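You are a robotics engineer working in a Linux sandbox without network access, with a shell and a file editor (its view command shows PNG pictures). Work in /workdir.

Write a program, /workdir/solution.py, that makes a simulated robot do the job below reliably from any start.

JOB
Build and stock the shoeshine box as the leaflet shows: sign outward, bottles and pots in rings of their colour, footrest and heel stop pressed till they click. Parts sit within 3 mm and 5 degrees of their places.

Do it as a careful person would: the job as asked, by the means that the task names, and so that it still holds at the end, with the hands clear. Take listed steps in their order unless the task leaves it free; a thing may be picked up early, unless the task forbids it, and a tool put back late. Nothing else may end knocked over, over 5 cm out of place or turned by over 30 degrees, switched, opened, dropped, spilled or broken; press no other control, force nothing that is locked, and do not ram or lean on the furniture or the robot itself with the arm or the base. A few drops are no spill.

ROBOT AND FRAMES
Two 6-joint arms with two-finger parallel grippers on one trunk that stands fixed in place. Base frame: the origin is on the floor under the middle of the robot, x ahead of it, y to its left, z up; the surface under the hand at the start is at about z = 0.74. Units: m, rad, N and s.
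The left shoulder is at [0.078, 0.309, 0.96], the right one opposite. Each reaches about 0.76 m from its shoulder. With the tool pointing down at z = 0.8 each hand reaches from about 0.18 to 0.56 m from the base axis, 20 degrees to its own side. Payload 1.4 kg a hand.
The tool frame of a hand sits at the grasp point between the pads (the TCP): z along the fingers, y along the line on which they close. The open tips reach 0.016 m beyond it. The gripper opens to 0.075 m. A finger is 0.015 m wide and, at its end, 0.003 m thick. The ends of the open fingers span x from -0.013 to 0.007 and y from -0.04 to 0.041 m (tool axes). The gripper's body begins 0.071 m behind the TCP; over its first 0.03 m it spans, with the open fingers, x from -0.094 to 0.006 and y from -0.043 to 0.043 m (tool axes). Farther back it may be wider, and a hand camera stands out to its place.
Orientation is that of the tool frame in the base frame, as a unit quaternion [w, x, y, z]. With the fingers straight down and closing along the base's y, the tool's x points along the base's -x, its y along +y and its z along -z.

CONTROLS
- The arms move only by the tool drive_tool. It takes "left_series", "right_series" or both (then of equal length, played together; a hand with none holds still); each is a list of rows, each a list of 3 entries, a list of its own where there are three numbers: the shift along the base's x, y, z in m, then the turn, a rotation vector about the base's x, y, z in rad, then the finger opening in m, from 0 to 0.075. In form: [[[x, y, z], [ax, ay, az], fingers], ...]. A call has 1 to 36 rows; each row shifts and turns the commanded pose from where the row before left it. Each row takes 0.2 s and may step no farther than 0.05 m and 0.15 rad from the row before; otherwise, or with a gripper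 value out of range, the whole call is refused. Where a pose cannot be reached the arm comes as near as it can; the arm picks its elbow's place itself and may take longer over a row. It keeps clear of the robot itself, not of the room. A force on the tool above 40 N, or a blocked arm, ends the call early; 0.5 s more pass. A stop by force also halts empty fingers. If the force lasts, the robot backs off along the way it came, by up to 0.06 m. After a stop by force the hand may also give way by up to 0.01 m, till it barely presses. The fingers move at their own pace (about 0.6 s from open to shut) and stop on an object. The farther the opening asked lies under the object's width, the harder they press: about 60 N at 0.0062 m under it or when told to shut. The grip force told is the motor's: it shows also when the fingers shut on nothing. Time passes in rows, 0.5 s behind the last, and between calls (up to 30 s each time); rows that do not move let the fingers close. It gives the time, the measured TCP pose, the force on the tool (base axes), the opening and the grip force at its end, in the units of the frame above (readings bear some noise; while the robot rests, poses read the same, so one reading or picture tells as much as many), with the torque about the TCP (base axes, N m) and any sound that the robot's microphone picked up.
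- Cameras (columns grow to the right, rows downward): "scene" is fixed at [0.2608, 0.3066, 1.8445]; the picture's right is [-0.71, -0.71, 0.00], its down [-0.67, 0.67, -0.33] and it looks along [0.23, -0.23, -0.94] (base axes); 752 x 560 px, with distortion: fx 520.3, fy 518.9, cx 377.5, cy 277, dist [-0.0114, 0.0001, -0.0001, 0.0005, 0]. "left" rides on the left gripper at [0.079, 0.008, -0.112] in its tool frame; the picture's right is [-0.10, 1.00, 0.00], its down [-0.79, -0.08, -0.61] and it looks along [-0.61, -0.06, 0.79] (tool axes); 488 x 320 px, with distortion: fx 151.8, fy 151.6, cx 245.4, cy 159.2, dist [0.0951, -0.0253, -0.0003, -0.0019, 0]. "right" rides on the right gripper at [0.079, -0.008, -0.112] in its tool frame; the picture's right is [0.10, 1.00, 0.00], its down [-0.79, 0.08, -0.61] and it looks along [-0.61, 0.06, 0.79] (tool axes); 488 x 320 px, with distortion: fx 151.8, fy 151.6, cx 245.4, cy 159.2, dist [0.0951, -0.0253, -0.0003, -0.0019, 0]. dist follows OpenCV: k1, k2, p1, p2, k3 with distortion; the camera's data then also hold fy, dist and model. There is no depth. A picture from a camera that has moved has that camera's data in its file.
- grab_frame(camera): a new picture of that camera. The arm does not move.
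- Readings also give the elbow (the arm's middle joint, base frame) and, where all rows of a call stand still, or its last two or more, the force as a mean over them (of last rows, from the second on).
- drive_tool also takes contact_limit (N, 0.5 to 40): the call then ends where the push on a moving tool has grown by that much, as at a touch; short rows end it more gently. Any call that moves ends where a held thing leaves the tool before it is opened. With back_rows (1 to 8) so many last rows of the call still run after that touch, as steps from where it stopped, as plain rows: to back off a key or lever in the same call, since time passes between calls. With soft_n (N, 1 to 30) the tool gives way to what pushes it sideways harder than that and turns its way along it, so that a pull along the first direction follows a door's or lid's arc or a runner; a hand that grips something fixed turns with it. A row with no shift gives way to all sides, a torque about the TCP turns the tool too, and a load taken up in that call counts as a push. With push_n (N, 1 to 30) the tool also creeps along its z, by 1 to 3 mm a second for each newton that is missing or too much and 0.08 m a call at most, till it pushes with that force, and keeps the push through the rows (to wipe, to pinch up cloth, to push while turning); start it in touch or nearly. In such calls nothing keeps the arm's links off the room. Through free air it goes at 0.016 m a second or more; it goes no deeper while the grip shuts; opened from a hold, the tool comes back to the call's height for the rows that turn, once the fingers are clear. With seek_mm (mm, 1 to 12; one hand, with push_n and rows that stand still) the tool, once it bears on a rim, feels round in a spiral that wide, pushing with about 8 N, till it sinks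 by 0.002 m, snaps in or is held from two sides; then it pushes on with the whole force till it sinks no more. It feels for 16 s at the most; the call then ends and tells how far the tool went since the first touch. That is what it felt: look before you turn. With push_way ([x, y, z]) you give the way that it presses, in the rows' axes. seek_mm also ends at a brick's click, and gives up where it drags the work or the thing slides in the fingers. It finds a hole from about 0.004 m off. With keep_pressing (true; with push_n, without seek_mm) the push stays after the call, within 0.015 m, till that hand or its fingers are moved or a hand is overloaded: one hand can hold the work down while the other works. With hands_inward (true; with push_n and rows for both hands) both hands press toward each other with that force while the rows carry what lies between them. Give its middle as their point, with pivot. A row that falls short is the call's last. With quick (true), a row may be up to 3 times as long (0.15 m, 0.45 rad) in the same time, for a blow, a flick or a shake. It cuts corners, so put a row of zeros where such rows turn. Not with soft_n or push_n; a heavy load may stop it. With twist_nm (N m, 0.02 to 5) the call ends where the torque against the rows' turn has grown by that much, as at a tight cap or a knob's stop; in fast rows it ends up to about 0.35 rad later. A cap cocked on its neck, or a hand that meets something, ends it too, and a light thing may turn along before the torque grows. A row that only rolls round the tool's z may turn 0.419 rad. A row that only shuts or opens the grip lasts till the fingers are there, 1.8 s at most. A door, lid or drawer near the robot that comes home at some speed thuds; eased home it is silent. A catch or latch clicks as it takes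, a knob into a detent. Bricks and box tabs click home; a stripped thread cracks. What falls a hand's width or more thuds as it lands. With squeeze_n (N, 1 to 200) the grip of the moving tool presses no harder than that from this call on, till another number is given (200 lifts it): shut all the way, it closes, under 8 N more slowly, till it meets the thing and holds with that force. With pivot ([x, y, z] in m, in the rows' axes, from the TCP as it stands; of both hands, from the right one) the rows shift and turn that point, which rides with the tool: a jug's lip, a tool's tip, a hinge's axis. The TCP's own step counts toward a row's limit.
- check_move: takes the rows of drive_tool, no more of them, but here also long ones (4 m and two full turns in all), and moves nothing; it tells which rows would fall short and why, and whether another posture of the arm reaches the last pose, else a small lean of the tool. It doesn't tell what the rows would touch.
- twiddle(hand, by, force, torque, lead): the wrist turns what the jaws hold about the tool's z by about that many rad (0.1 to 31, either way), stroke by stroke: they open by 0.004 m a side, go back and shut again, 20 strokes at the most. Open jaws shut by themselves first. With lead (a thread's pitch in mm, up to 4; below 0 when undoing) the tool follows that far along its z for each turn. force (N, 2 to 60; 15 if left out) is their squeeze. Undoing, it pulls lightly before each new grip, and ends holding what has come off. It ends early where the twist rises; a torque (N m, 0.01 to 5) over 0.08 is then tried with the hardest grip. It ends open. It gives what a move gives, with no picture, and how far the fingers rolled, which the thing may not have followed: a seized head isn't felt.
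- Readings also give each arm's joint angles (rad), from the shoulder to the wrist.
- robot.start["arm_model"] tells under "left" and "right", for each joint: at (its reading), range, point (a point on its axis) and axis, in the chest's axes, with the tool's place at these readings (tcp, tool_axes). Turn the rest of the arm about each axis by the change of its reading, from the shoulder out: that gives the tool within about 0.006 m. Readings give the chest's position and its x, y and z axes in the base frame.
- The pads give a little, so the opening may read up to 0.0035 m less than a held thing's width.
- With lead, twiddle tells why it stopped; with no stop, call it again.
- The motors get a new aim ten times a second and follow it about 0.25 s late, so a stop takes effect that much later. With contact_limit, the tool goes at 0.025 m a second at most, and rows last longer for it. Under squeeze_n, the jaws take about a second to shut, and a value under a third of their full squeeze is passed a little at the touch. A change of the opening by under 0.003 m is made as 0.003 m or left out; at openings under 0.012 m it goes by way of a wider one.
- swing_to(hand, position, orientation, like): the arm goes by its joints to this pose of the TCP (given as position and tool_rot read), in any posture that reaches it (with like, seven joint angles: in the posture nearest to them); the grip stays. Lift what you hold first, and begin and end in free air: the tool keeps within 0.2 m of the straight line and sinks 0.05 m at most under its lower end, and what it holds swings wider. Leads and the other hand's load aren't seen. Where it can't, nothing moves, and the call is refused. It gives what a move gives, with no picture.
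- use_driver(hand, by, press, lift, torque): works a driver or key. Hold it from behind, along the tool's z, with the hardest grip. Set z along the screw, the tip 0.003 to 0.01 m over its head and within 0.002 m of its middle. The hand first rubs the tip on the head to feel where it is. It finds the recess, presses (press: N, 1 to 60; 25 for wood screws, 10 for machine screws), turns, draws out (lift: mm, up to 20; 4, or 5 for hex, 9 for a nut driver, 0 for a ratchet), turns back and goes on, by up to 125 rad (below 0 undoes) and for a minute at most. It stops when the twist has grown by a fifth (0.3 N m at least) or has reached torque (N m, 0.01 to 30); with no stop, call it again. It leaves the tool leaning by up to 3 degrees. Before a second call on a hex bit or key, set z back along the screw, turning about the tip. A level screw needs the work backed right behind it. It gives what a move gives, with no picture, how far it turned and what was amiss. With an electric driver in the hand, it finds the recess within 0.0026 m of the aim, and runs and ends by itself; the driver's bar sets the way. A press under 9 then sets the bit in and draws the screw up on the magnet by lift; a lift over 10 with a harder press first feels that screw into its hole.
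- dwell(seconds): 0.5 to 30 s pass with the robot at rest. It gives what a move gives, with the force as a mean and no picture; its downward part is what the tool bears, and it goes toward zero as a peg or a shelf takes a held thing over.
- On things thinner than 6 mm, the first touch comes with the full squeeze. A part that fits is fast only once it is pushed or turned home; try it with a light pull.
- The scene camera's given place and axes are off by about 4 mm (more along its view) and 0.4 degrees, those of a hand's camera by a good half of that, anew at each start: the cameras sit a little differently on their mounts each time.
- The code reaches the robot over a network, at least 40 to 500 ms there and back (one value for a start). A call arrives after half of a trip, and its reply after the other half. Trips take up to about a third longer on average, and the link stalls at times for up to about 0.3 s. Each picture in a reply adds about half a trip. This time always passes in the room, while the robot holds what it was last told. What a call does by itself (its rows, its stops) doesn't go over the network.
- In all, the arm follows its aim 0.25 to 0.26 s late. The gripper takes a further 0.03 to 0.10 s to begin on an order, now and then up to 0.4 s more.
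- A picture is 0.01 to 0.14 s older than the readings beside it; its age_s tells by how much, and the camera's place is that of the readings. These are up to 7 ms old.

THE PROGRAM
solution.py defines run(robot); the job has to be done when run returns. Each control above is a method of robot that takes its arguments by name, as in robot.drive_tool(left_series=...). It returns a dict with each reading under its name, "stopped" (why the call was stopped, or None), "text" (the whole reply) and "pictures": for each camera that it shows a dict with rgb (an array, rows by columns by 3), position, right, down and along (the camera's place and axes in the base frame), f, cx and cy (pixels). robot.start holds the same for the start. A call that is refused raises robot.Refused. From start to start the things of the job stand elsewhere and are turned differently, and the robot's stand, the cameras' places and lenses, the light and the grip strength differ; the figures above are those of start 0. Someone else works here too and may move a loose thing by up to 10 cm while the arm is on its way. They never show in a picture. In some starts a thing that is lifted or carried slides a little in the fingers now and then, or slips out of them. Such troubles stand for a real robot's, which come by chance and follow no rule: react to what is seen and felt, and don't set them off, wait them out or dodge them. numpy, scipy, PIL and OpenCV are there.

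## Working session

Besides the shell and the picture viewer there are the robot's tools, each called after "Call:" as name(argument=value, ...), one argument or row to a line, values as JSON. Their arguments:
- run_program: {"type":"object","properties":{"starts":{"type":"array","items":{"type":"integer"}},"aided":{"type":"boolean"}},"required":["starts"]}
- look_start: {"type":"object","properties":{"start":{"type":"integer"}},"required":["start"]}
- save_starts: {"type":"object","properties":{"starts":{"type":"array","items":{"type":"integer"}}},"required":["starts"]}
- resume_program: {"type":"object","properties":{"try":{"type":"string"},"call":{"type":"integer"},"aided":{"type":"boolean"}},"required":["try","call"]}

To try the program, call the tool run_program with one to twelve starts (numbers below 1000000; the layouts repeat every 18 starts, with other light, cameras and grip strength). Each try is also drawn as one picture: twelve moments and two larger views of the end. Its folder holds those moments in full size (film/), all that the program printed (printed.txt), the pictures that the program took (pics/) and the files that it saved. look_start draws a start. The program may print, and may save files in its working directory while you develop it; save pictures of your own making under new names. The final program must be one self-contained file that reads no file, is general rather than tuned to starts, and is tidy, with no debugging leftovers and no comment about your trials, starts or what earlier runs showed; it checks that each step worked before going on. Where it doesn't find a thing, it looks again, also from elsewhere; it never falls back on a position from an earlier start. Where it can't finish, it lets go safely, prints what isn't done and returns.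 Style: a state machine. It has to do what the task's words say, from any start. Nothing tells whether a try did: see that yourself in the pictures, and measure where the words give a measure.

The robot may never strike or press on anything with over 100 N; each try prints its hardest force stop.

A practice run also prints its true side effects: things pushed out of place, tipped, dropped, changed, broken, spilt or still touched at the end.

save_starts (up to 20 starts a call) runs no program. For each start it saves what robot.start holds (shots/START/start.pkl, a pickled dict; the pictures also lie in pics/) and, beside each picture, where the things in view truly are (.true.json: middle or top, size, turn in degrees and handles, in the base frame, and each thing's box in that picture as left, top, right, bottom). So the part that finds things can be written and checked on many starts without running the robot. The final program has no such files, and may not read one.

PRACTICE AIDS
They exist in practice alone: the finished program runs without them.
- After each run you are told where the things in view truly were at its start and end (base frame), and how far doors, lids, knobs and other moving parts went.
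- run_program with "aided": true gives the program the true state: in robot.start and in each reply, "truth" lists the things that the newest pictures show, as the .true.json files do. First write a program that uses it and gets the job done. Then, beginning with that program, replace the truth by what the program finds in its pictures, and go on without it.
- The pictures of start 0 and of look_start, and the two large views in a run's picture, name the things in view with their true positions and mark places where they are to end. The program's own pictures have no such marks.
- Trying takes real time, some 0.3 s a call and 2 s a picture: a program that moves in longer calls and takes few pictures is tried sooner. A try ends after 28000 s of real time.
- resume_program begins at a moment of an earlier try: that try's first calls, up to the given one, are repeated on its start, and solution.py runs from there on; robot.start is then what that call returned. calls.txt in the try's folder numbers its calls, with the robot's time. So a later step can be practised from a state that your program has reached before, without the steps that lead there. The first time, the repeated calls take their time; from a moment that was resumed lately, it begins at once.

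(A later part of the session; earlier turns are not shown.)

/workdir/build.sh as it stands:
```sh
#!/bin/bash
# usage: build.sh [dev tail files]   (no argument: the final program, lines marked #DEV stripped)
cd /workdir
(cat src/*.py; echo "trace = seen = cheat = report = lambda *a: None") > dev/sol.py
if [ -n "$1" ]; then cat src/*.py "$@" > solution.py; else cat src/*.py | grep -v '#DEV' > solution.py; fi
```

```bash
cd /workdir; cp -r src /tmp/src_034; ./build.sh; wc -l solution.py src/*.py; sed -n 1,520p solution.py
```

```text
  2812 solution.py
   152 src/10_geometry.py
   284 src/20_shapes.py
   371 src/30_vision.py
   116 src/40_belief.py
   405 src/50_arm.py
   150 src/55_kinds.py
   427 src/60_world.py
   218 src/70_planner.py
   183 src/80_pilot.py
   531 src/90_job.py
  5649 total
"""Builds and stocks the shoeshine box.

Models of the parts are fitted to the pictures.  A Kalman filter holds the places of the
parts together with the errors of the arms and cameras, a planner picks grasps that reach
and keep clear, and a state machine takes the parts through the leaflet's steps.
"""
import collections
import contextlib
import dataclasses
import enum
import functools
import itertools

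import cv2
import numpy as np
from scipy.linalg import block_diag
from scipy.ndimage import maximum_filter1d
from scipy.spatial import ConvexHull, KDTree
from scipy.spatial.transform import Rotation

MM = 0.001
DEG = np.pi / 180
TABLE_Z = 0.74
EX, EY, EZ = np.eye(3)


# ---------------------------------------------------------------------------- geometry

def rot(vector):
    return Rotation.from_rotvec(vector).as_matrix()


def rotvec(matrix):
    return Rotation.from_matrix(matrix).as_rotvec()


def pose(place=(0, 0, 0), turn=np.eye(3)):
    result = np.eye(4)
    result[:3, :3], result[:3, 3] = turn, place
    return result


def turned(axis, angle):
    return pose(turn=rot(axis * angle))


def shifted(poses, shift):
    result = np.array(poses)
    result[..., :3, 3] += shift
    return result


def nudged(start, twist):
    """The pose shifted by twist[:3] and turned about its own origin by twist[3:]."""
    return pose(start[:3, 3] + twist[:3], rot(twist[3:]) @ start[:3, :3])


def twist_between(start, end):
    return np.r_[end[:3, 3] - start[:3, 3], rotvec(end[:3, :3] @ start[:3, :3].T)]


def inverse(transform):
    return np.linalg.inv(transform)


def apply(poses, points):
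    return points @ np.swapaxes(poses[..., :3, :3], -1, -2) + poses[..., None, :3, 3]


def norm(vectors):
    return np.linalg.norm(vectors, axis=-1)


def unit(vectors):
    return vectors / (norm(vectors)[..., None] + 1e-12)


def dot(a, b):
    return np.sum(a * b, axis=-1)


def camera_pose(picture):
    left, _, right = np.linalg.svd(np.c_[picture["right"], picture["down"], picture["along"]])
    return pose(picture["position"], left @ right)


def grid(*axes):
    return np.stack(np.meshgrid(*axes, indexing="ij"), -1).reshape(-1, len(axes))


def middles(length, step):
    count = max(1, int(round(length / step)))
    return (np.arange(count) + 0.5) / count


def compass(count, phase=0.0):
    angles = (np.arange(count) + phase) * 2 * np.pi / count
    return np.c_[np.cos(angles), np.sin(angles), np.zeros(count)]


def rectangle(half_x, half_y, x=0, y=0):
    return [(x - half_x, y - half_y), (x + half_x, y - half_y),
            (x + half_x, y + half_y), (x - half_x, y + half_y)]


class Solid:
    """A convex body."""

    def __init__(self, points):
        hull = ConvexHull(points)
        self.corners = hull.points[hull.vertices]
        self.triangles = hull.points[hull.simplices]
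        self.planes = np.unique(hull.equations.round(6), axis=0)
        self.middle = (self.corners.min(axis=0) + self.corners.max(axis=0)) / 2
        self.radius = norm(self.corners - self.middle).max()

    def holds_any(self, points, margin):
        return (points @ self.planes[:, :3].T + self.planes[:, 3] < margin).all(axis=1).any()

    def hides(self, eye, points, margin):
        """Tells for each point whether the line from the eye to it passes through the body."""
        outside = self.planes[:, :3] @ eye + self.planes[:, 3] - margin
        slope = (points - eye) @ self.planes[:, :3].T
        crossing = -outside / np.where(slope == 0, 1e-12, slope)
        enter = np.where(slope < 0, crossing, 0).max(axis=1)
        leave = np.where(slope >= 0, crossing, 1).min(axis=1)
        return np.maximum(enter, 0) < np.minimum(leave, 1)

    def skin(self, step):
        """Points that cover the surface."""
        points = [self.corners]
        for a, b, c in self.triangles:
            count = int(max(norm(b - a), norm(c - a), norm(c - b)) / step * 2) + 2
            share = grid(*[np.linspace(0, 1, count)] * 2)
            points.append(a + share[share.sum(axis=1) <= 1.001] @ np.array([b - a, c - a]))
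        points = np.vstack(points)
        _, first = np.unique(np.round(points / step), axis=0, return_index=True)
        return points[np.union1d(first, np.arange(len(self.corners)))]


def skin(solids, step):
    return np.vstack([solid.skin(step) for solid in solids])


def in_sight(eye, points, bodies, margin):
    """Which points are hidden by none of these (solids, pose) pairs."""
    seen = np.ones(len(points), bool)
    for solids, place in bodies:
        local = apply(inverse(place), np.vstack([eye, points]))
        for solid in solids:
            seen &= ~solid.hides(local[0], local[1:], margin)
    return seen


# ------------------------------------------------------------------------------ shapes

# Colours as logarithms relative to the table top: brightness, red/green, blue/green,
# then their spread in brightness, saturation and hue.  Print also has many fine marks.
COLOURS = {
    "table": (-0.12, 0.00, 0.00, 0.14, 0.02, 0.02),
    "blue": (-0.56, -0.42, 0.46, 0.30, 0.19, 0.08),
    "walnut": (-0.53, 0.32, -0.25, 0.28, 0.08, 0.035),
    "birch": (0.15, 0.13, -0.24, 0.22, 0.06, 0.03),
    "oak": (-0.30, 0.21, -0.27, 0.24, 0.08, 0.025),
    "beech": (-0.03, 0.15, -0.26, 0.25, 0.06, 0.025),
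    "teak": (-0.42, 0.28, -0.18, 0.24, 0.08, 0.03),
    "orange": (-0.25, 0.35, -0.31, 0.26, 0.08, 0.03),
    "brown": (-0.70, 0.42, -0.30, 0.25, 0.13, 0.04),
    "red": (-0.66, 0.92, -0.05, 0.26, 0.28, 0.06),
    "black": (-0.98, 0.02, 0.00, 0.28, 0.04, 0.04),
    "bristle": (-0.95, 0.12, -0.12, 0.28, 0.09, 0.05),
    "rubber": (-0.75, 0.18, -0.11, 0.20, 0.08, 0.04),
    "white": (0.25, 0.02, -0.01, 0.24, 0.03, 0.02),
    "label": (-0.14, 0.05, -0.09, 0.28, 0.04, 0.025),
    "sign": (-0.09, 0.04, -0.12, 0.28, 0.10, 0.04),
    "steel": (-0.36, 0.12, -0.08, 0.30, 0.14, 0.04),
    "print": (0.20, 0.03, -0.06, 0.15, 0.035, 0.02),
}
COLOUR_NAMES = list(COLOURS)
TABLE, PRINT = COLOUR_NAMES.index("table"), COLOUR_NAMES.index("print")
ANY_COLOUR = 15

EDGE = np.dtype([("point", float, 3), ("along", float, 3), ("normals", float, (2, 3)),
                 ("inward", float, 3), ("colours", int, 2), ("rounding", float),
                 ("sharp", bool), ("stretch", int)])
PATCH = np.dtype([("point", float, 3), ("normal", float, 3), ("colour", int), ("area", float)])


class Shape:
    """Convex solids with sampled edges and coloured patches.  Measures are given in mm."""

    def __init__(self, colour, step=3.0, patch=4.0):
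        self.colour = COLOUR_NAMES.index(colour)
        self.step, self.patch = step, patch
        self.solids = []
        self.edges = np.zeros(0, EDGE)
        self.patches = np.zeros(0, PATCH)

    def corners(self):
        return np.vstack([solid.corners for solid in self.solids])

    def middle(self):
        return (self.corners.min(axis=0) + self.corners.max(axis=0)) / 2

    def radius(self):
        return norm(self.corners - self.middle).max()

    def face_offsets(self):
        return dot(self.edges["normals"], self.edges["point"][:, None])

    def skin(self):
        return skin(self.solids, 12 * MM)

    def _index(self, colour):
        return self.colour if colour is None else COLOUR_NAMES.index(colour)

    def _add_edges(self, points, along, normals, inward, colours, rounding=0.0, sharp=True):
        """Edges between two faces; inward points into the first.  Colour -1 is any other."""
        new = np.zeros(len(points), EDGE)
        new["point"], new["along"], new["inward"] = points * MM, along, inward
        new["normals"][:, 0], new["normals"][:, 1] = normals
        new["colours"], new["rounding"], new["sharp"] = colours, rounding * MM, sharp
        quarter = (new["along"][:, :2] > 0) @ (1, 2)
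        new["stretch"] = self.edges["stretch"].max(initial=0) + 1 + quarter
        self.edges = np.r_[self.edges, new]

    def _add_line(self, start, end, *details):
        points = start + np.outer(middles(norm(end - start), self.step), end - start)
        self._add_edges(points, unit(end - start), *details)

    def _add_patches(self, points, normal, colour, area):
        new = np.zeros(len(points), PATCH)
        new["point"], new["normal"], new["colour"] = points * MM, normal, colour
        new["area"] = area / max(1, len(points))
        self.patches = np.r_[self.patches, new]

    def solid(self, points):
        self.solids.append(Solid(np.array(points, float) * MM))
        return self

    def prism(self, outline, low, high, colour=None, rounding=0.0, lids=(True, True)):
        """An upright prism over a convex outline that runs counterclockwise."""
        colour = self._index(colour)
        flat = np.c_[outline, np.zeros(len(outline))]
        sides = np.roll(flat, -1, axis=0) - flat
        normals = unit(np.cross(sides, EZ))
        ends = list(itertools.compress(((low, -EZ), (high, EZ)), lids))
        for i, (corner, side, normal) in enumerate(zip(flat, sides, normals)):
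            for z, up in ends:
                self._add_line(corner + z * EZ, corner + side + z * EZ,
                               (up, normal), -normal, colour, rounding)
            self._add_line(corner + low * EZ, corner + high * EZ, (normal, normals[i - 1]),
                           unit(side), colour, rounding, False)
            share = grid(middles(norm(side), self.patch), middles(high - low, self.patch))
            self._add_patches(corner + low * EZ + share @ [side, (high - low) * EZ],
                              normal, colour, norm(side) * (high - low))
        size = np.ptp(flat, axis=0)
        cells = flat.min(axis=0) + grid(*[middles(s, self.patch) for s in size]) * size
        inside = (dot(cells[:, None] - flat, normals) < 0).all(axis=1)
        for z, up in ends:
            self._add_patches(cells[inside] + z * EZ, up, colour,
                              size[0] * size[1] * inside.mean())
        return self.solid(np.r_[flat + low * EZ, flat + high * EZ])

    def lathe(self, profile, x=0.0, lids=(True, True)):
        """A convex turned body; the profile lists (radius, height, colour from there up)."""
        centre = np.array([x, 0.0, 0.0])
        self.solid(np.vstack([centre + compass(16) * r + z * EZ for r, z, _ in profile]))
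        rings = ([(0, *profile[0][1:])] * lids[0] + list(profile)
                 + [(0, *profile[-1][1:])] * lids[1])
        below = None
        for (r0, z0, colour), (r1, z1, _) in zip(rings, rings[1:]):
            colour, length = self._index(colour), np.hypot(r1 - r0, z1 - z0)
            flare, rise = (r1 - r0) / length, (z1 - z0) / length
            if z1 - z0 > 2:
                s = np.repeat(middles(length, self.step), 48)[:, None]
                out, *facets = (np.resize(compass(48, phase), (len(s), 3))
                                for phase in (0, 0.5, -0.5))
                facets = [facet * rise - flare * EZ for facet in facets]
                self._add_edges(centre + out * (r0 + s * (r1 - r0)) + (z0 + s * (z1 - z0)) * EZ,
                                out * flare + rise * EZ, facets, np.cross(EZ, out), colour,
                                sharp=False)
            shares = middles(length, self.patch)
            for s in shares:
                radius = r0 + s * (r1 - r0)
                out = compass(max(4, int(2 * np.pi * radius / self.patch)), s)
                self._add_patches(centre + out * radius + (z0 + s * (z1 - z0)) * EZ,
                                  out * rise - flare * EZ, colour,
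                                  2 * np.pi * radius * length / len(shares))
            if below is not None:
                out = compass(max(12, int(3 * np.pi * r0 / self.step)))
                normals = (out * rise - flare * EZ, out * below[1] - below[0] * EZ)
                self._add_edges(centre + out * r0 + z0 * EZ, np.cross(EZ, out), normals,
                                out * flare + rise * EZ, (colour, below[2]),
                                sharp=colour != below[2] or dot(*normals)[0] < 0.5)
            below = (flare, rise, colour)
        return self

    def _paint(self, covered, z, colour):
        covered = covered & (abs(self.patches["point"][:, 2] - z * MM) < 1e-6)
        if colour is None:
            self.patches = self.patches[~covered]
            return self.colour, -1
        self.patches["colour"][covered] = self._index(colour)
        return self.colour, self._index(colour)

    def disc(self, x, y, z, radius, up=1):
        """A hole or a ring on a level face."""
        centre = np.array([x, y, z], float)
        colours = self._paint(norm(self.patches["point"] / MM - centre) < radius + 1, z, None)
        out = compass(max(12, int(2 * np.pi * radius / self.step)))
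        self._add_edges(centre + out * radius, np.cross(EZ, out), (up * EZ, up * EZ), out,
                        colours)
        return self

    def stripe(self, half_x, half_y, x, y, z, colour=None):
        """A rectangular hole or patch of another colour on a level face."""
        offsets = abs(self.patches["point"][:, :2] / MM - (x, y))
        colours = self._paint((offsets < (half_x, half_y)).all(axis=1), z, colour)
        corners = np.c_[rectangle(half_x, half_y, x, y), np.full(4, z)]
        for start, end in zip(corners, np.roll(corners, -1, axis=0)):
            self._add_line(start, end, (EZ, EZ), unit(np.cross(end - start, EZ)), colours)
        return self


BASE_TOP, POST_TOP, DECK_TOP, ROD_TOP, ROD_X = 12, 54, 62, 142, 85
POT_WELLS = {"red": (0, 44), "black": (-62, 44), "brown": (62, 44)}
BOTTLE_WELLS = {"brown": (-82, -46), "black": (-36, -46), "white": (10, -46)}
DAUBER_WELLS = [(54, -46), (92, -46)]
RECESS_DEPTH, HEEL_HOLE_X, PIN_LENGTH, BATTEN_HEIGHT = 4, -40, 10, 16
RACK_SLOTS = {"sign panel": (0, -40, 4), "long panel": (0, 40, 4),
              "end panel 1": (-75, 0, 4), "end panel 2": (75, 0, 4)}


def frame_shape():
    shape = Shape("walnut", 2, 10).prism(rectangle(132, 84), 0, BASE_TOP, rounding=1.8)
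    for x, y in itertools.product((-118, 118), (-70, 70)):
        shape.prism(rectangle(11.9, 11.9, x, y), BASE_TOP, POST_TOP, lids=(False, True))
        shape.stripe(3.8, 3.5, x - 8.2 * np.sign(x), y, POST_TOP)
        shape.stripe(3.5, 3.8, x, y - 8.2 * np.sign(y), POST_TOP)
    for x in (-ROD_X, ROD_X):
        shape.lathe([(4, BASE_TOP, "steel"), (4, ROD_TOP - 1.5, "steel"),
                     (2.5, ROD_TOP, "steel")], x, lids=(False, True))
    return shape


def panel_shape(name, shape=None, place=(0, 0, 0)):
    shape, (x, y, z) = shape or Shape("blue", 1.2, 7), place
    shape.prism(rectangle(65 if "end" in name else 113, 2.95, x, y), z, z + 42, "blue", 0.6)
    if "sign" in name:
        offsets = abs(shape.patches["point"] / MM - (x, y - 3, z + 23))
        shape.patches["colour"][(offsets < (66, 1, 13)).all(axis=1)] = COLOUR_NAMES.index("sign")
    return shape


def rack_shape(panels=()):
    shape = Shape("oak", 4, 9).prism(rectangle(88, 55), 0, 4)
    for x, (y, half) in itertools.product((-75, 75), ((-48, 4), (-20, 16), (20, 16), (48, 4))):
        shape.prism(rectangle(10, half, x, y), 4, 18, lids=(False, True))
    for name in panels:
        panel_shape(name, shape, RACK_SLOTS[name])
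    return shape


def deck_shape():
    shape = Shape("birch", 3, 9).prism(rectangle(132, 84), 0, 8, rounding=1.3)
    for wells, radius in ((POT_WELLS.values(), 25.6), (BOTTLE_WELLS.values(), 20.6),
                          (DAUBER_WELLS, 13.3), ([(-ROD_X, 0), (ROD_X, 0)], 4.5)):
        for x, y in wells:
            shape.disc(x, y, 8, radius)
    return shape.stripe(51.4, 16.4, 0, 0, 8)


def battens_shape():
    shape = Shape("oak", 4, 6)
    for x in (-60, 60):
        shape.prism(rectangle(6, 60, x), 0, BATTEN_HEIGHT)
    return shape


def pot_shape(colour):
    return Shape(colour, 2, 5).lathe([(18.2, 0, None), (19.8, 2, None), (19.8, 11, "label"),
                                      (19.8, 40, None), (19.8, 73, None), (18.7, 74, None)])


def bottle_shape(colour):
    shape = Shape(colour, 2, 5)
    shape.lathe([(13, 0, None), (14.9, 2, None), (14.9, 19, "label"), (14.9, 44.5, None),
                 (14.9, 69, None), (11.3, 77, None)], lids=(True, False))
    return shape.lathe([(11.3, 77, None), (11.3, 94, None), (10.3, 95, None)], lids=(False, True))


def dauber_shape():
    shape = Shape("beech", 2, 4)
    shape.lathe([(10.5, 0, "bristle"), (12.3, 2, "bristle"), (12.3, 16, None),
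                 (12.3, 58, None), (7, 67, None)], lids=(True, False))
    return shape.lathe([(7, 67, None), (8.4, 90, None), (6, 96, None)], lids=(False, True))


def pillar_shape():
    shape = Shape("blue", 2, 4).lathe([(11.85, 0, None), (11.85, 70, None)])
    return shape.disc(0, 0, 70, 4.5).disc(0, 0, 0, 4.5, up=-1)


def brush_shape():
    shape = Shape("orange", 2, 5).prism(rectangle(50, 15.5), 15, 30, rounding=3.5)
    return shape.prism(rectangle(49, 14.3), 0, 15, "bristle", lids=(True, False))


def footrest_shape():
    side = [(-115, 11.7), (-99.5, 21.8), (50, 27.5), (95.5, 22.5), (118, 8)]
    outline = [(x, -y) for x, y in side] + side[::-1]
    shape = Shape("teak", 2.5, 5).prism(outline, 0, 18, rounding=2).disc(HEEL_HOLE_X, 0, 18, 4.2)
    for x in range(3, 88, 12):
        shape.stripe(3, 18, x, 0, 18, "rubber")
    return shape


def heel_stop_shape():
    shape = Shape("black", 1.5, 3)
    shape.prism(rectangle(7, 20), PIN_LENGTH, PIN_LENGTH + 14, rounding=2.5)
    return shape.lathe([(2.5, 0, None), (4, 1.5, None), (4, PIN_LENGTH, None)],
                       lids=(True, False))


def block_shape():
    return Shape("oak", 3, 4).prism(rectangle(26, 20), 0, 14).disc(0, 0, 14, 4.5)


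def leaflet_shape():
    return Shape("print", 10, 16).prism(rectangle(210, 150, 0, 150), -2, 0)


# ------------------------------------------------------------------------------ vision

# In pixels: the error of one point on an edge, and the error that a stretch of edge shares.
EDGE_NOISE, EDGE_BIAS = 0.6, 0.2
LARGE = 60 * MM


def sample(image, pixels, mode=cv2.INTER_LINEAR):
    return cv2.remap(image, np.ascontiguousarray(pixels, np.float32), None, mode,
                     borderMode=cv2.BORDER_REPLICATE)


class Outline:
    """The edges of a shape that show from one eye point, in the shape's own frame."""

    def __init__(self, shape, eye, focal=np.inf):
        edges = shape.edges
        facing = edges["normals"] @ eye > shape.face_offsets
        rim = facing[:, 0] != facing[:, 1]
        shows = np.flatnonzero(rim | (facing[:, 0] & edges["sharp"]))
        sight = eye - edges["point"][shows]
        spacing = shape.step * MM * norm(np.cross(edges["along"][shows], sight)) / dot(sight, sight)
        shows = shows[np.arange(len(shows)) * 0.618 % 1 < spacing * focal / 1.3]
        edges, rim, first = edges[shows], rim[shows], facing[shows, 0]
        sight = unit(eye - edges["point"])
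        bisector = unit(edges["normals"].sum(axis=1))
        out = unit(np.cross(edges["along"], sight))
        out *= np.sign(dot(out, np.where(rim[:, None], bisector, -edges["inward"])))[:, None]
        inset = bisector / dot(bisector, edges["normals"][:, 0])[:, None]
        bulge = np.where(rim[:, None], out, bisector) - inset
        self.point = edges["point"] + edges["rounding"][:, None] * bulge
        self.along, self.stretch, self.out, self.rim = edges["along"], edges["stretch"], out, rim
        slant = dot(np.where(first[:, None], *edges["normals"].swapaxes(0, 1)), sight)
        self.mirroring = rim & edges["sharp"] & (slant < 0.13)
        self.inner = np.where(first, edges["colours"][:, 0], edges["colours"][:, 1])
        self.outer = np.where(rim, -1, edges["colours"][:, 1])

    def keep(self, chosen):
        for name, values in vars(self).items():
            setattr(self, name, values[chosen])


@dataclasses.dataclass(eq=False)
class Fit:
    """A pose found in a picture, what the picture tells of it, and how well it matches."""

    pose: np.ndarray
    information: np.ndarray
    pull: np.ndarray
    support: float
    fill: float
    spill: float
    shown: float
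    moved: bool = False
    tinted: bool = False

    @property
    def merit(self):
        return (self.support + self.fill - 0.7 * self.spill) / 2

    @property
    def sure(self):
        return self.support > 0.7 and (self.fill > 0.5 or self.tinted)

    @property
    def good(self):
        return self.sure or self.support > 0.45 and self.fill > 0.35

    @property
    def amiss(self):
        return not self.good and self.support < 0.55


class View:
    """One picture, with the means to compare shapes with it."""

    def __init__(self, picture, viewpoint, number, arm=None):
        self.viewpoint, self.number, self.arm = viewpoint, number, arm
        self.rgb = picture["rgb"].astype(np.float32)
        self.size = np.array(self.rgb.shape[1::-1])
        self.focal = np.array([picture["f"], picture.get("fy", picture["f"])])
        self.centre = np.array([picture["cx"], picture["cy"]])
```

```bash
cd /workdir; sed -n 520,1000p solution.py
```

```text
        self.centre = np.array([picture["cx"], picture["cy"]])
        self.distortion = np.array(picture.get("dist", np.zeros(5)), float)
        self.widest = 1.1 * (self._rays(grid(*zip((0, 0), self.size)))[:, :2] ** 2).sum(1).max()
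        self.features = None
        self.likeness = {}
        self.riders = []
        self.fits = {}

    @property
    def pose(self):
        return self.viewpoint.local

    @property
    def robot_bodies(self):
        return [(solids, self.pose @ local) for solids, local in self.riders]

    def _rays(self, pixels):
        ideal = ((np.array(pixels, float) - self.centre) / self.focal).reshape(-1, 1, 2)
        flat = cv2.undistortPoints(ideal, np.eye(3), self.distortion).reshape(-1, 2)
        return np.c_[flat, np.ones(len(flat))]

    def on_level(self, pixels, z):
        """Where the rays of these pixels come down on the level z."""
        rays = self._rays(pixels) @ self.pose[:3, :3].T
        return self.pose[:3, 3] + rays * (z - self.pose[2, 3]) / np.minimum(rays[:, 2:], -1e-3)

    def project(self, points):
        x, y, depth = np.moveaxis((points - self.pose[:3, 3]) @ self.pose[:3, :3], -1, 0)
        x, y = x / np.maximum(depth, 1e-3), y / np.maximum(depth, 1e-3)
        square = x * x + y * y
        share = self.widest / np.maximum(square, self.widest)
        square = square * share
        k1, k2, p1, p2, k3 = self.distortion
        gain = 1 + square * (k1 + square * (k2 + square * k3)) + 2 * share * (p1 * y + p2 * x)
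        return np.stack([(x * gain + p2 * square) * self.focal[0] + self.centre[0],
                         (y * gain + p1 * square) * self.focal[1] + self.centre[1]], -1)

    def contains(self, pixels, border=2):
        inside = (pixels >= border) & (pixels <= self.size - 1 - border)
        return inside[..., 0] & inside[..., 1]

    def at(self, image, pixels):
        index = np.clip(np.rint(pixels), 0, self.size - 1).astype(int)
        return image[index[..., 1], index[..., 0]]

    def pixel_size(self, point):
        return norm(point - self.pose[:3, 3]) / self.focal[0]

    def eye(self, place):
        return (self.pose[:3, 3] - place[:3, 3]) @ place[:3, :3]

    def cover(self, bodies, grow=0):
        """The mask of the pixels that these (solids, pose) pairs cover."""
        mask = np.zeros(self.rgb.shape[:2], np.uint8)
        for solids, place in bodies:
            for solid in solids:
                corners = apply(place, np.r_[solid.corners, solid.triangles.mean(axis=1)])
                corners = corners[(corners - self.pose[:3, 3]) @ self.pose[:3, 2] > 0.01]
                if len(corners) > 2:
                    pixels = np.rint(self.project(corners)).astype(np.int32)
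                    cv2.fillConvexPoly(mask, cv2.convexHull(pixels), 1)
        return cv2.dilate(mask, np.ones((2 * grow + 1,) * 2, np.uint8)) > 0

    def balance(self, bare_table, usual):
        """Takes colour cast and shading from the pixels that show the table top."""
        logs = np.log(cv2.GaussianBlur(self.rgb, (0, 0), 0.6) + 12)
        features = logs @ np.array([(1 / 3, 1, 0), (1 / 3, -1, -1), (1 / 3, 0, 1)], np.float32)
        greys = self.at(features, bare_table)
        grey = np.median(np.r_[greys, features[::99, 0]], axis=0) if usual is None else usual
        for width in (0.08, 0.05, 0.03, 0.03):
            alike = (norm((greys - grey)[:, 1:]) < width) & (greys[:, 0] > grey[0] - 0.5)
            grey = np.median(np.r_[greys[alike], [grey] * 10], axis=0)
        coarse = grid(np.linspace(-1, 1, 24), np.linspace(-1, 1, 24))[:, ::-1]
        terms, everywhere = (np.c_[np.ones(len(at)), at, at ** 2, at.prod(axis=1)]
                             for at in (2 * bare_table[alike] / self.size - 1, coarse))
        shading, brighter = np.zeros(6), greys[alike, 0] - grey[0]
        for _ in range(4):
            weighted = terms.T / (1 + ((brighter - terms @ shading - 0.03) / 0.08) ** 2)
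            shading = np.linalg.solve(weighted @ terms + 2 * np.eye(6), weighted @ brighter)
        features -= grey
        features[..., 0] -= cv2.resize(np.clip(everywhere @ shading, -0.35, 0.2).reshape(24, 24),
                                       tuple(self.size))
        self.features = cv2.split(features)
        return grey

    def _density(self, colour):
        bright, red, blue, *spreads = COLOURS[COLOUR_NAMES[colour]]
        hue = np.arctan2(blue, red)
        cos, sin = float(np.cos(hue)), float(np.sin(hue))
        redder, bluer = self.features[1] - red, self.features[2] - blue
        offsets = (self.features[0] - bright, redder * cos + bluer * sin,
                   bluer * cos - redder * sin)
        square = sum((offset / spread) ** 2 for offset, spread in zip(offsets, spreads))
        return np.exp(-0.5 * np.minimum(square, 80)) / float(np.prod(spreads))

    def like(self, colour):
        """For each pixel, how much it looks like this colour, from 0 to 1."""
        if colour in self.likeness:
            return self.likeness[colour]
        own, rival = self._density(colour), self._density(PRINT if colour == TABLE else TABLE)
        result = own / (own + rival + ANY_COLOUR)
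        if colour == PRINT:
            marks = cv2.morphologyEx(self.features[0], cv2.MORPH_BLACKHAT, np.ones((5, 5))) > 0.06
            result = np.minimum(1 - self.like(TABLE), 7 * cv2.GaussianBlur(marks * 1.0, (0, 0), 4))
        return self.likeness.setdefault(colour, result)

    def _like_at(self, colours, pixels):
        result = np.zeros(pixels.shape[:2], np.float32)
        for colour in np.unique(colours[colours >= 0]):
            result[colours == colour] = sample(self.like(colour), pixels[colours == colour])
        return result

    def hiders(self, shape, place, bodies):
        """Those solids of the bodies that may stand between the camera and the shape."""
        eye = self.pose[:3, 3]
        sight = apply(place, shape.middle)[0] - eye
        found = []
        for solids, body_pose in bodies:
            centres = apply(body_pose, np.array([solid.middle for solid in solids])) - eye
            share = np.clip(centres @ sight / (sight @ sight), 0, 1)
            apart = norm(centres - np.outer(share, sight)) - share * shape.radius - 0.01
            near = [solid for solid, way in zip(solids, apart) if way < solid.radius]
            found += [(near, body_pose)] * bool(near)
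        return found

    def shows(self, points, shape, place, others):
        """Which of the shape's points are in the picture and not hidden."""
        world = apply(place, points)
        seen = self.contains(self.project(world)) & (world[:, 2] > TABLE_Z - 0.01)
        world = world + 3 * MM * unit(self.pose[:3, 3] - world)
        return (seen & in_sight(self.pose[:3, 3], world, [(shape.solids, place)], -1.3 * MM)
                & in_sight(self.pose[:3, 3], world, others, 0.8 * MM))

    def _template(self, shape, place, others=None, most=130):
        """Points on the shape and just outside it, with their colours and weights."""
        eye = self.eye(place)
        patches = shape.patches
        weights = patches["area"] * dot(patches["normal"], unit(eye - patches["point"]))
        facing = weights > 0.15 * patches["area"]
        patches, weights = patches[facing], weights[facing]
        outline = Outline(shape, eye, self.focal[0])
        outline.keep(outline.outer < 0)
        halo = outline.point + outline.out * (2.2 * self.pixel_size(place[:3, 3]) + 0.5 * MM)
        if others is None:
            inner = np.unique((np.arange(most) * 0.618 % 1 * len(patches)).astype(int))
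            outer = np.arange(0, len(halo), 1 + 2 * len(halo) // most)
            total = weights[inner].sum()
        else:
            inner = self.shows(patches["point"], shape, place, others)
            outer = self.shows(halo, shape, place, others)
            total = weights.sum()
        beyond = eye + 3 * (halo[outer] - eye)
        free = ~np.any([solid.hides(eye, beyond, 0) for solid in shape.solids], axis=0)
        free |= ~outline.rim[outer]
        return (apply(place, patches["point"][inner])[:, None], patches["colour"][inner],
                weights[inner] / total, apply(place, halo[outer][free])[:, None],
                outline.inner[outer][free])

    def match(self, shape, place, others):
        """How well the colours fit on the shape and around it, and how much of it shows."""
        inner, colours, weights, halo, halo_colours = self._template(shape, place, others)
        if not len(inner):
            return 0.0, 0.0, 0.0
        fill = self._like_at(colours, self.project(inner))[:, 0] @ weights / weights.sum()
        spill = self._like_at(halo_colours, self.project(halo)).mean() if len(halo) else 0.0
        return fill, spill, weights.sum()

    def scan(self, shape, place, shifts, taken):
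        """How well the shape fits after each shift.  Taken pixels count as undecided."""
        inner, colours, weights, halo, halo_colours = self._template(shape, place)
        values = []
        for points, names, undecided in ((inner, colours, 0.35), (halo, halo_colours, 0.15)):
            pixels = self.project(points + shifts)
            open_to_see = self.contains(pixels, 0) & ~self.at(taken, pixels)
            values.append(np.where(open_to_see, self._like_at(names, pixels), undecided))
        return weights @ values[0] - 0.7 * values[1].sum(axis=0) / max(1, len(halo))

    def _find_edges(self, outline, place, reach):
        """Looks across each model edge for the picture's edge with fitting colours."""
        pixels, ahead, beside = (self.project(apply(place, outline.point + 1e-4 * way))
                                 for way in (0, outline.along, outline.out))
        across = unit(ahead - pixels)[:, ::-1] * (1, -1)
        across *= np.sign(dot(across, beside - pixels))[:, None]
        steps = np.arange(-reach - 2, reach + 2.01, 0.5)
        line = pixels[:, None] + across[:, None] * steps[:, None]
        values = sample(self.rgb, line, cv2.INTER_CUBIC)
        change = values[:, 4:-2] - values[:, 2:-4] + 0.5 * (values[:, 5:-1] - values[:, 1:-5])
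        strength = norm(change)
        before, peak, after = strength[:, :-2], strength[:, 1:-1], strength[:, 2:]
        inner = self._like_at(outline.inner, line)
        outer = np.where(outline.outer[:, None] < 0, 1 - 0.7 * inner,
                         self._like_at(outline.outer, line))
        fitting = (0.15 + 0.85 * inner[:, :-8]) * (0.15 + 0.85 * outer[:, 8:])
        steps = steps[4:-4]
        quality = peak / (peak + 30) * fitting * ((peak >= before) & (peak > after) & (peak > 9))
        rows = np.arange(len(pixels))
        best = np.argmax(quality * np.exp(-0.5 * (steps / reach) ** 2), axis=1)
        a, b, c = before[rows, best], peak[rows, best], after[rows, best]
        offsets = steps[best] + np.clip(0.25 * (a - c) / np.minimum(a - 2 * b + c, -1e-6), -1, 1)
        return pixels + across * offsets[:, None], across, quality[rows, best]

    def _fit(self, shape, start, others, expected, covariance, reaches):
        """Fits the shape's edges to the picture, given what is known of its pose."""
        place = start
        prior = np.linalg.inv(covariance)
        for reach in reaches:
            outline = Outline(shape, self.eye(place), self.focal[0])
            outline.keep(self.shows(outline.point, shape, place, others))
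            if len(outline.point) < 12:
                return None
            found, across, quality = self._find_edges(outline, place, reach)
            crease = outline.inner == outline.outer
            trust = (np.minimum(1, quality / 0.3) / EDGE_NOISE ** 2
                     * np.select([outline.mirroring, crease], [0.01, 0.3], 1))
            share = 1 / (1 + EDGE_BIAS ** 2 * np.bincount(outline.stretch, trust))[outline.stretch]
            for _ in range(3):
                points = apply(place, outline.point)
                pixels = self.project(points)
                miss = dot(found - pixels, across)
                slope = dot(self.project(points + 1e-5 * np.eye(3)[:, None]) - pixels,
                            across).T / 1e-5
                slope = np.c_[slope, np.cross(points - place[:3, 3], slope)]
                weights = trust * share / (1 + (miss / (0.4 * reach)) ** 2) ** 2
                information = slope.T @ (slope * weights[:, None])
                pull = slope.T @ (weights * miss) + information @ twist_between(expected, place)
                place = nudged(expected, np.linalg.solve(information + prior, pull))
        votes = ~crease / np.sqrt(1 + 0.1 * np.bincount(outline.stretch))[outline.stretch]
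        support = votes @ ((abs(miss) < 0.8) & (quality > 0.06)) / (votes.sum() + 2)
        return Fit(place, information, pull, support, *self.match(shape, place, others))

    def examine(self, shape, expected, bodies, doubt, slack):
        """Fits a shape near where it is expected.  Gives None if too little of it shows."""
        if not self.contains(self.project(apply(expected, shape.patches["point"][::7]))).any():
            return None
        pixel = self.pixel_size(apply(expected, shape.middle)[0])
        others = self.hiders(shape, expected, self.robot_bodies + bodies)
        shown = self.match(shape, expected, others)[2]
        if shown < 0.2 or shown * (shape.radius / pixel) ** 2 < 30:
            return None
        unsure = np.sqrt(np.trace(doubt[:3, :3]))
        fits = [self._fit(shape, expected, others, expected, 4 * doubt, (4, 3, 2, 1.5))]
        if fits[0] and fits[0].support < 0.9:
            fits.append(self._fit(shape, expected, others, expected, doubt + slack,
                                  (5, 4, 3, 2, 1.5)))
        if fits[-1] and (unsure > 3 * pixel or not fits[-1].sure):
            sights = [(self, self.cover(others))]
            starts = [climb(sights, shape, expected, max(0.6 * unsure, 2 * pixel), 0.06,
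                            self.pose[:3, :3].T)[1]]
            if shape.radius > LARGE and not fits[-1].good:
                starts.append(best_swing(sights, shape, expected, slack))
            reach = np.clip(round(0.2 * shape.radius / pixel), 4, 9)
            fits += [self._fit(shape, start, others, expected, doubt + 4 * slack,
                               (reach, reach, 4, 3, 2, 1.5)) for start in starts]

        def worth(fit):
            twist = twist_between(expected, fit.pose)
            return (fit.merit + 0.03 * (fit is fits[0])
                    - 0.015 * np.sqrt(twist @ np.linalg.solve(doubt + slack, twist)))

        return max(filter(None, fits), key=worth, default=None)


def best_place(sights, shape, starts, shifts):
    """The best score and pose among the shifted starts, over (view, taken pixels) pairs."""
    scores = np.mean([[view.scan(shape, start, shifts, taken) for start in starts]
                      for view, taken in sights], axis=0) - 0.01 * norm(shifts)
    start, shift = np.unravel_index(np.argmax(scores), scores.shape)
    return scores[start, shift], shifted(starts[start], shifts[shift])


def best_swing(sights, shape, place, slack):
    """The best pose along the way in which the shape moves most easily."""
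    scale = np.repeat((1, shape.radius), 3)
    ways, variances = np.linalg.svd(slack * np.outer(scale, scale))[:2]
    twists = np.outer(np.linspace(-3, 3, 19), np.sqrt(variances[0]) * ways[:, 0] / scale)
    return best_place(sights, shape, [nudged(place, each) for each in twists], np.zeros((1, 3)))[1]


def climb(sights, shape, place, step, angle, axes=np.eye(3)):
    """Improves a pose by shifts along the first two axes and turns about the third."""
    score = 0.0
    for scale in (1.0, 0.5, 0.25):
        middle = apply(place, shape.middle)[0]
        starts = [pose(middle) @ turned(axes[2], turn * scale) @ pose(-middle) @ place
                  for turn in dict.fromkeys([0, -angle, angle])]
        shifts = grid(*[np.arange(-3, 4) * step * scale] * 2) @ axes[:2]
        score, place = best_place(sights, shape, starts, shifts)
    return score, place


# ------------------------------------------------------------------------------ belief

def spread(shift_mm, turn_deg):
    """The covariance of a pose with these standard deviations."""
    return np.diag(np.r_[np.broadcast_to(shift_mm, 3) * MM,
                         np.broadcast_to(turn_deg, 3) * DEG] ** 2)


def tolerances(shift_mm, turn_deg):
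    """Weights that measure a shift and a turn in these units."""
    return np.sqrt(np.linalg.inv(spread(shift_mm, turn_deg)))


def both(turn):
    return block_diag(turn, turn)


class Belief:
    """One Kalman filter over the errors of all places, of the cameras and of the arms."""

    def __init__(self):
        self.covariance = np.zeros((0, 0))
        self.members = []

    def enrol(self, member, covariance):
        first = len(self.covariance)
        self.covariance = block_diag(self.covariance, covariance)
        self.members.append(member)
        return slice(first, len(self.covariance))

    def rows(self, member, block):
        result = np.zeros((len(block), len(self.covariance)))
        result[:, member.slot] = block
        return result

    def doubt(self, jacobian):
        return jacobian @ self.covariance @ jacobian.T

    def update(self, jacobian, information, pull):
        cross = self.covariance @ jacobian.T
        gain = cross @ np.linalg.inv(np.eye(len(pull)) + information @ jacobian @ cross)
        self.covariance -= gain @ information @ cross.T
        self.covariance = (self.covariance + self.covariance.T) / 2
        step = gain @ pull
        for member in self.members:
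            member.correct(step[member.slot])

    def rewrite(self, member, rows, noise):
        """Makes the member's errors a mix of all present errors, plus noise."""
        cross = rows @ self.covariance
        self.covariance[member.slot], self.covariance[:, member.slot] = cross, cross.T
        self.covariance[member.slot, member.slot] = cross @ rows.T + noise

    def loosen(self, member, noise, keep=1.0):
        self.rewrite(member, self.rows(member, np.eye(len(noise)) * keep), noise)


class Ground:
    """The base frame, as the root that things and cameras hang on."""

    pose = np.eye(4)

    def __init__(self, belief):
        self.belief = belief

    def jacobian(self, point):
        return np.zeros((6, len(self.belief.covariance)))


class Node:
    """Something with an uncertain pose on its parent."""

    def __init__(self, parent, place, covariance):
        self.belief, self.parent = parent.belief, parent
        self.local = inverse(parent.pose) @ place
        self.slot = self.belief.enrol(self, covariance)

    @property
    def pose(self):
        return self.parent.pose @ self.local

    def correct(self, step):
        self.local = nudged(self.local, step)

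    def jacobian(self, point):
        """How all errors shift a point that rides on the node, and how they turn the node."""
        own = both(self.parent.pose[:3, :3])
        own[:3, 3:] = np.cross(own[3:, 3:].T, point - self.pose[:3, 3]).T
        return self.parent.jacobian(point) + self.belief.rows(self, own)

    def against(self, other):
        """How all errors move the node as seen from the other one."""
        origin = self.pose[:3, 3]
        return self.jacobian(origin) - other.jacobian(origin)

    def about(self, point, covariance):
        """The doubt that comes of shifts along the parent's axes, and of turns about a point."""
        lever = np.eye(6)
        lever[:3, 3:] = np.cross(self.local[:3, 3] - apply(inverse(self.parent.pose), point),
                                 np.eye(3))
        return lever @ covariance @ lever.T

    def shake(self, point, covariance):
        self.belief.loosen(self, self.about(point, covariance))

    def attach(self, parent):
        """Hangs the node on another parent without moving it."""
        rows = both(parent.pose[:3, :3].T) @ self.against(parent)
        self.local, self.parent = inverse(parent.pose) @ self.pose, parent
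        self.belief.rewrite(self, rows, np.zeros((6, 6)))

    def reset(self, parent, place, covariance):
        self.local, self.parent = inverse(parent.pose) @ place, parent
        self.belief.loosen(self, covariance, keep=0.0)


# -------------------------------------------------------------------------------- arms

# The joints are swing, shoulder, elbow, wrist pitch, wrist tilt and roll.  With all at zero
# the upper arm stands upright, the forearm points ahead and the fingers point down.
JOINT_AXES = np.array([EZ, EY, EY, EY, EX, EZ])
LINK_ENDS = np.array([(20, 0, 0), (0, 0, 264), (245, 0, 60), (0, 0, -74), (0, 0, 0),
                      (-44, 0, -166.4)]) * MM
JOINT_LOW = np.array([-2.0, -1.4, -1.0, -3.0, -1.25, -1.99])
JOINT_HIGH = np.array([2.0, 1.9, 1.35, -0.10, 1.25, 1.99])
STIFFNESS = np.array([80.0, 80.0, 80.0, 10.0, 10.0, 10.0])
# How far the command has to lead a joint to beat its friction, and how much more per m of lever.
FRICTION_LEAD = np.array([8.5, 6.0, 8.5, 19.5, 16.5, 15.5]) * 1e-3
LOAD_LEAD = np.array([0, 63, 31, 30, 0, 0]) * 1e-3
LEAD_DOUBT = np.array([1.3, 2.0, 2.5, 3.8, 2.0, 2.0]) * 1e-3
SHOULDER, WRIST = np.eye(6)[1], np.eye(6)[3:5]
# For each joint: zero error, sag, gear error, and a rest that varies with posture.
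USUAL_ERRORS = np.outer([0, 1, 0, 0], [0, -1, 0, -4, -6, 0]) * DEG
ERROR_SPREADS = np.array([[2.0] * 6, [0, 1, 1.5, 3, 3, 0], [0.2] * 6, [0.12] * 6]) * DEG
USUAL_LEAN, STAND_DOUBT = turned(EY, -0.8 * DEG), spread((8, 2.5, 2.5), (0.2, 0.4, 0))
FINGERS_DOWN = pose(turn=np.diag([-1.0, 1.0, -1.0]))
FULL_OPENING = 0.075
ROW_TIME, ROW_DIGITS = 0.2, 4


class Mishap(Exception):
    """Something did not go as planned."""


def cuboid(xs, ys, zs):
    return Solid(grid(xs, ys, zs) * MM)


def drum(radius, start, end):
    start, end = np.array(start, float), np.array(end, float)
    ring = compass(12) @ np.linalg.svd([end - start])[2][::-1] * radius
    return Solid(np.r_[start + ring, end + ring] * MM)


def finger_solids(sign):
    """Slabs between cross sections, each given as (z, least x, thickness)."""
    sections = [(16, -6, 3), (0, -16, 4.5), (-20, -34, 10), (-40, -57, 18), (-56, -95, 25),
                (-68, -97, 26)]
    corners = [np.array([(x, 0, z), (x, sign * thick, z), (-6, sign * thick, z),
                         (6, sign * 0.8 * thick, z), (6, 0, z)]) for z, x, thick in sections]
    return [Solid(np.r_[a, b] * MM) for a, b in zip(corners, corners[1:])]


PALM = [cuboid((-93, 6), (-51, 51), (-78, -67)), cuboid((-93, 0), (-40, 40), (-106, -78)),
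        drum(32, (-44, 0, -100), (-44, 0, -197))]
TRUNK = [*[cuboid((-190, 166), (y, y + 150), (700, 861)) for y in range(-450, 450, 150)],
         *[drum(55, (60, y, 855), (60, y, 1000)) for y in (-300, 300)],
         drum(50, (-20, 0, 855), (-20, 0, 1900))]


def hand_pose(place, yaw=0.0, pitch=0.0):
    """Fingers down, then pitched away from the hand's camera and swung about the vertical."""
    return pose(place) @ turned(EZ, yaw) @ turned(EY, -pitch) @ FINGERS_DOWN


class Chain:
    """The kinematics of one arm on its stand."""

    def __init__(self, stand):
        self.stand = stand
        self.low, self.high = JOINT_LOW, JOINT_HIGH

    def frames(self, angles):
        """The frames of the six links and of the tool, for any array of postures."""
        angles = np.asarray(angles)
        frames = np.tile(np.eye(4), (*angles.shape[:-1], 7, 1, 1))
        turns = rot((angles[..., None] * JOINT_AXES).reshape(-1, 3)).reshape(*angles.shape, 3, 3)
        turn, place = self.stand.local[:3, :3], self.stand.local[:3, 3]
        for joint, end in enumerate(LINK_ENDS):
            turn = turn @ turns[..., joint, :, :]
            frames[..., joint, :3, :3], frames[..., joint, :3, 3] = turn, place
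```

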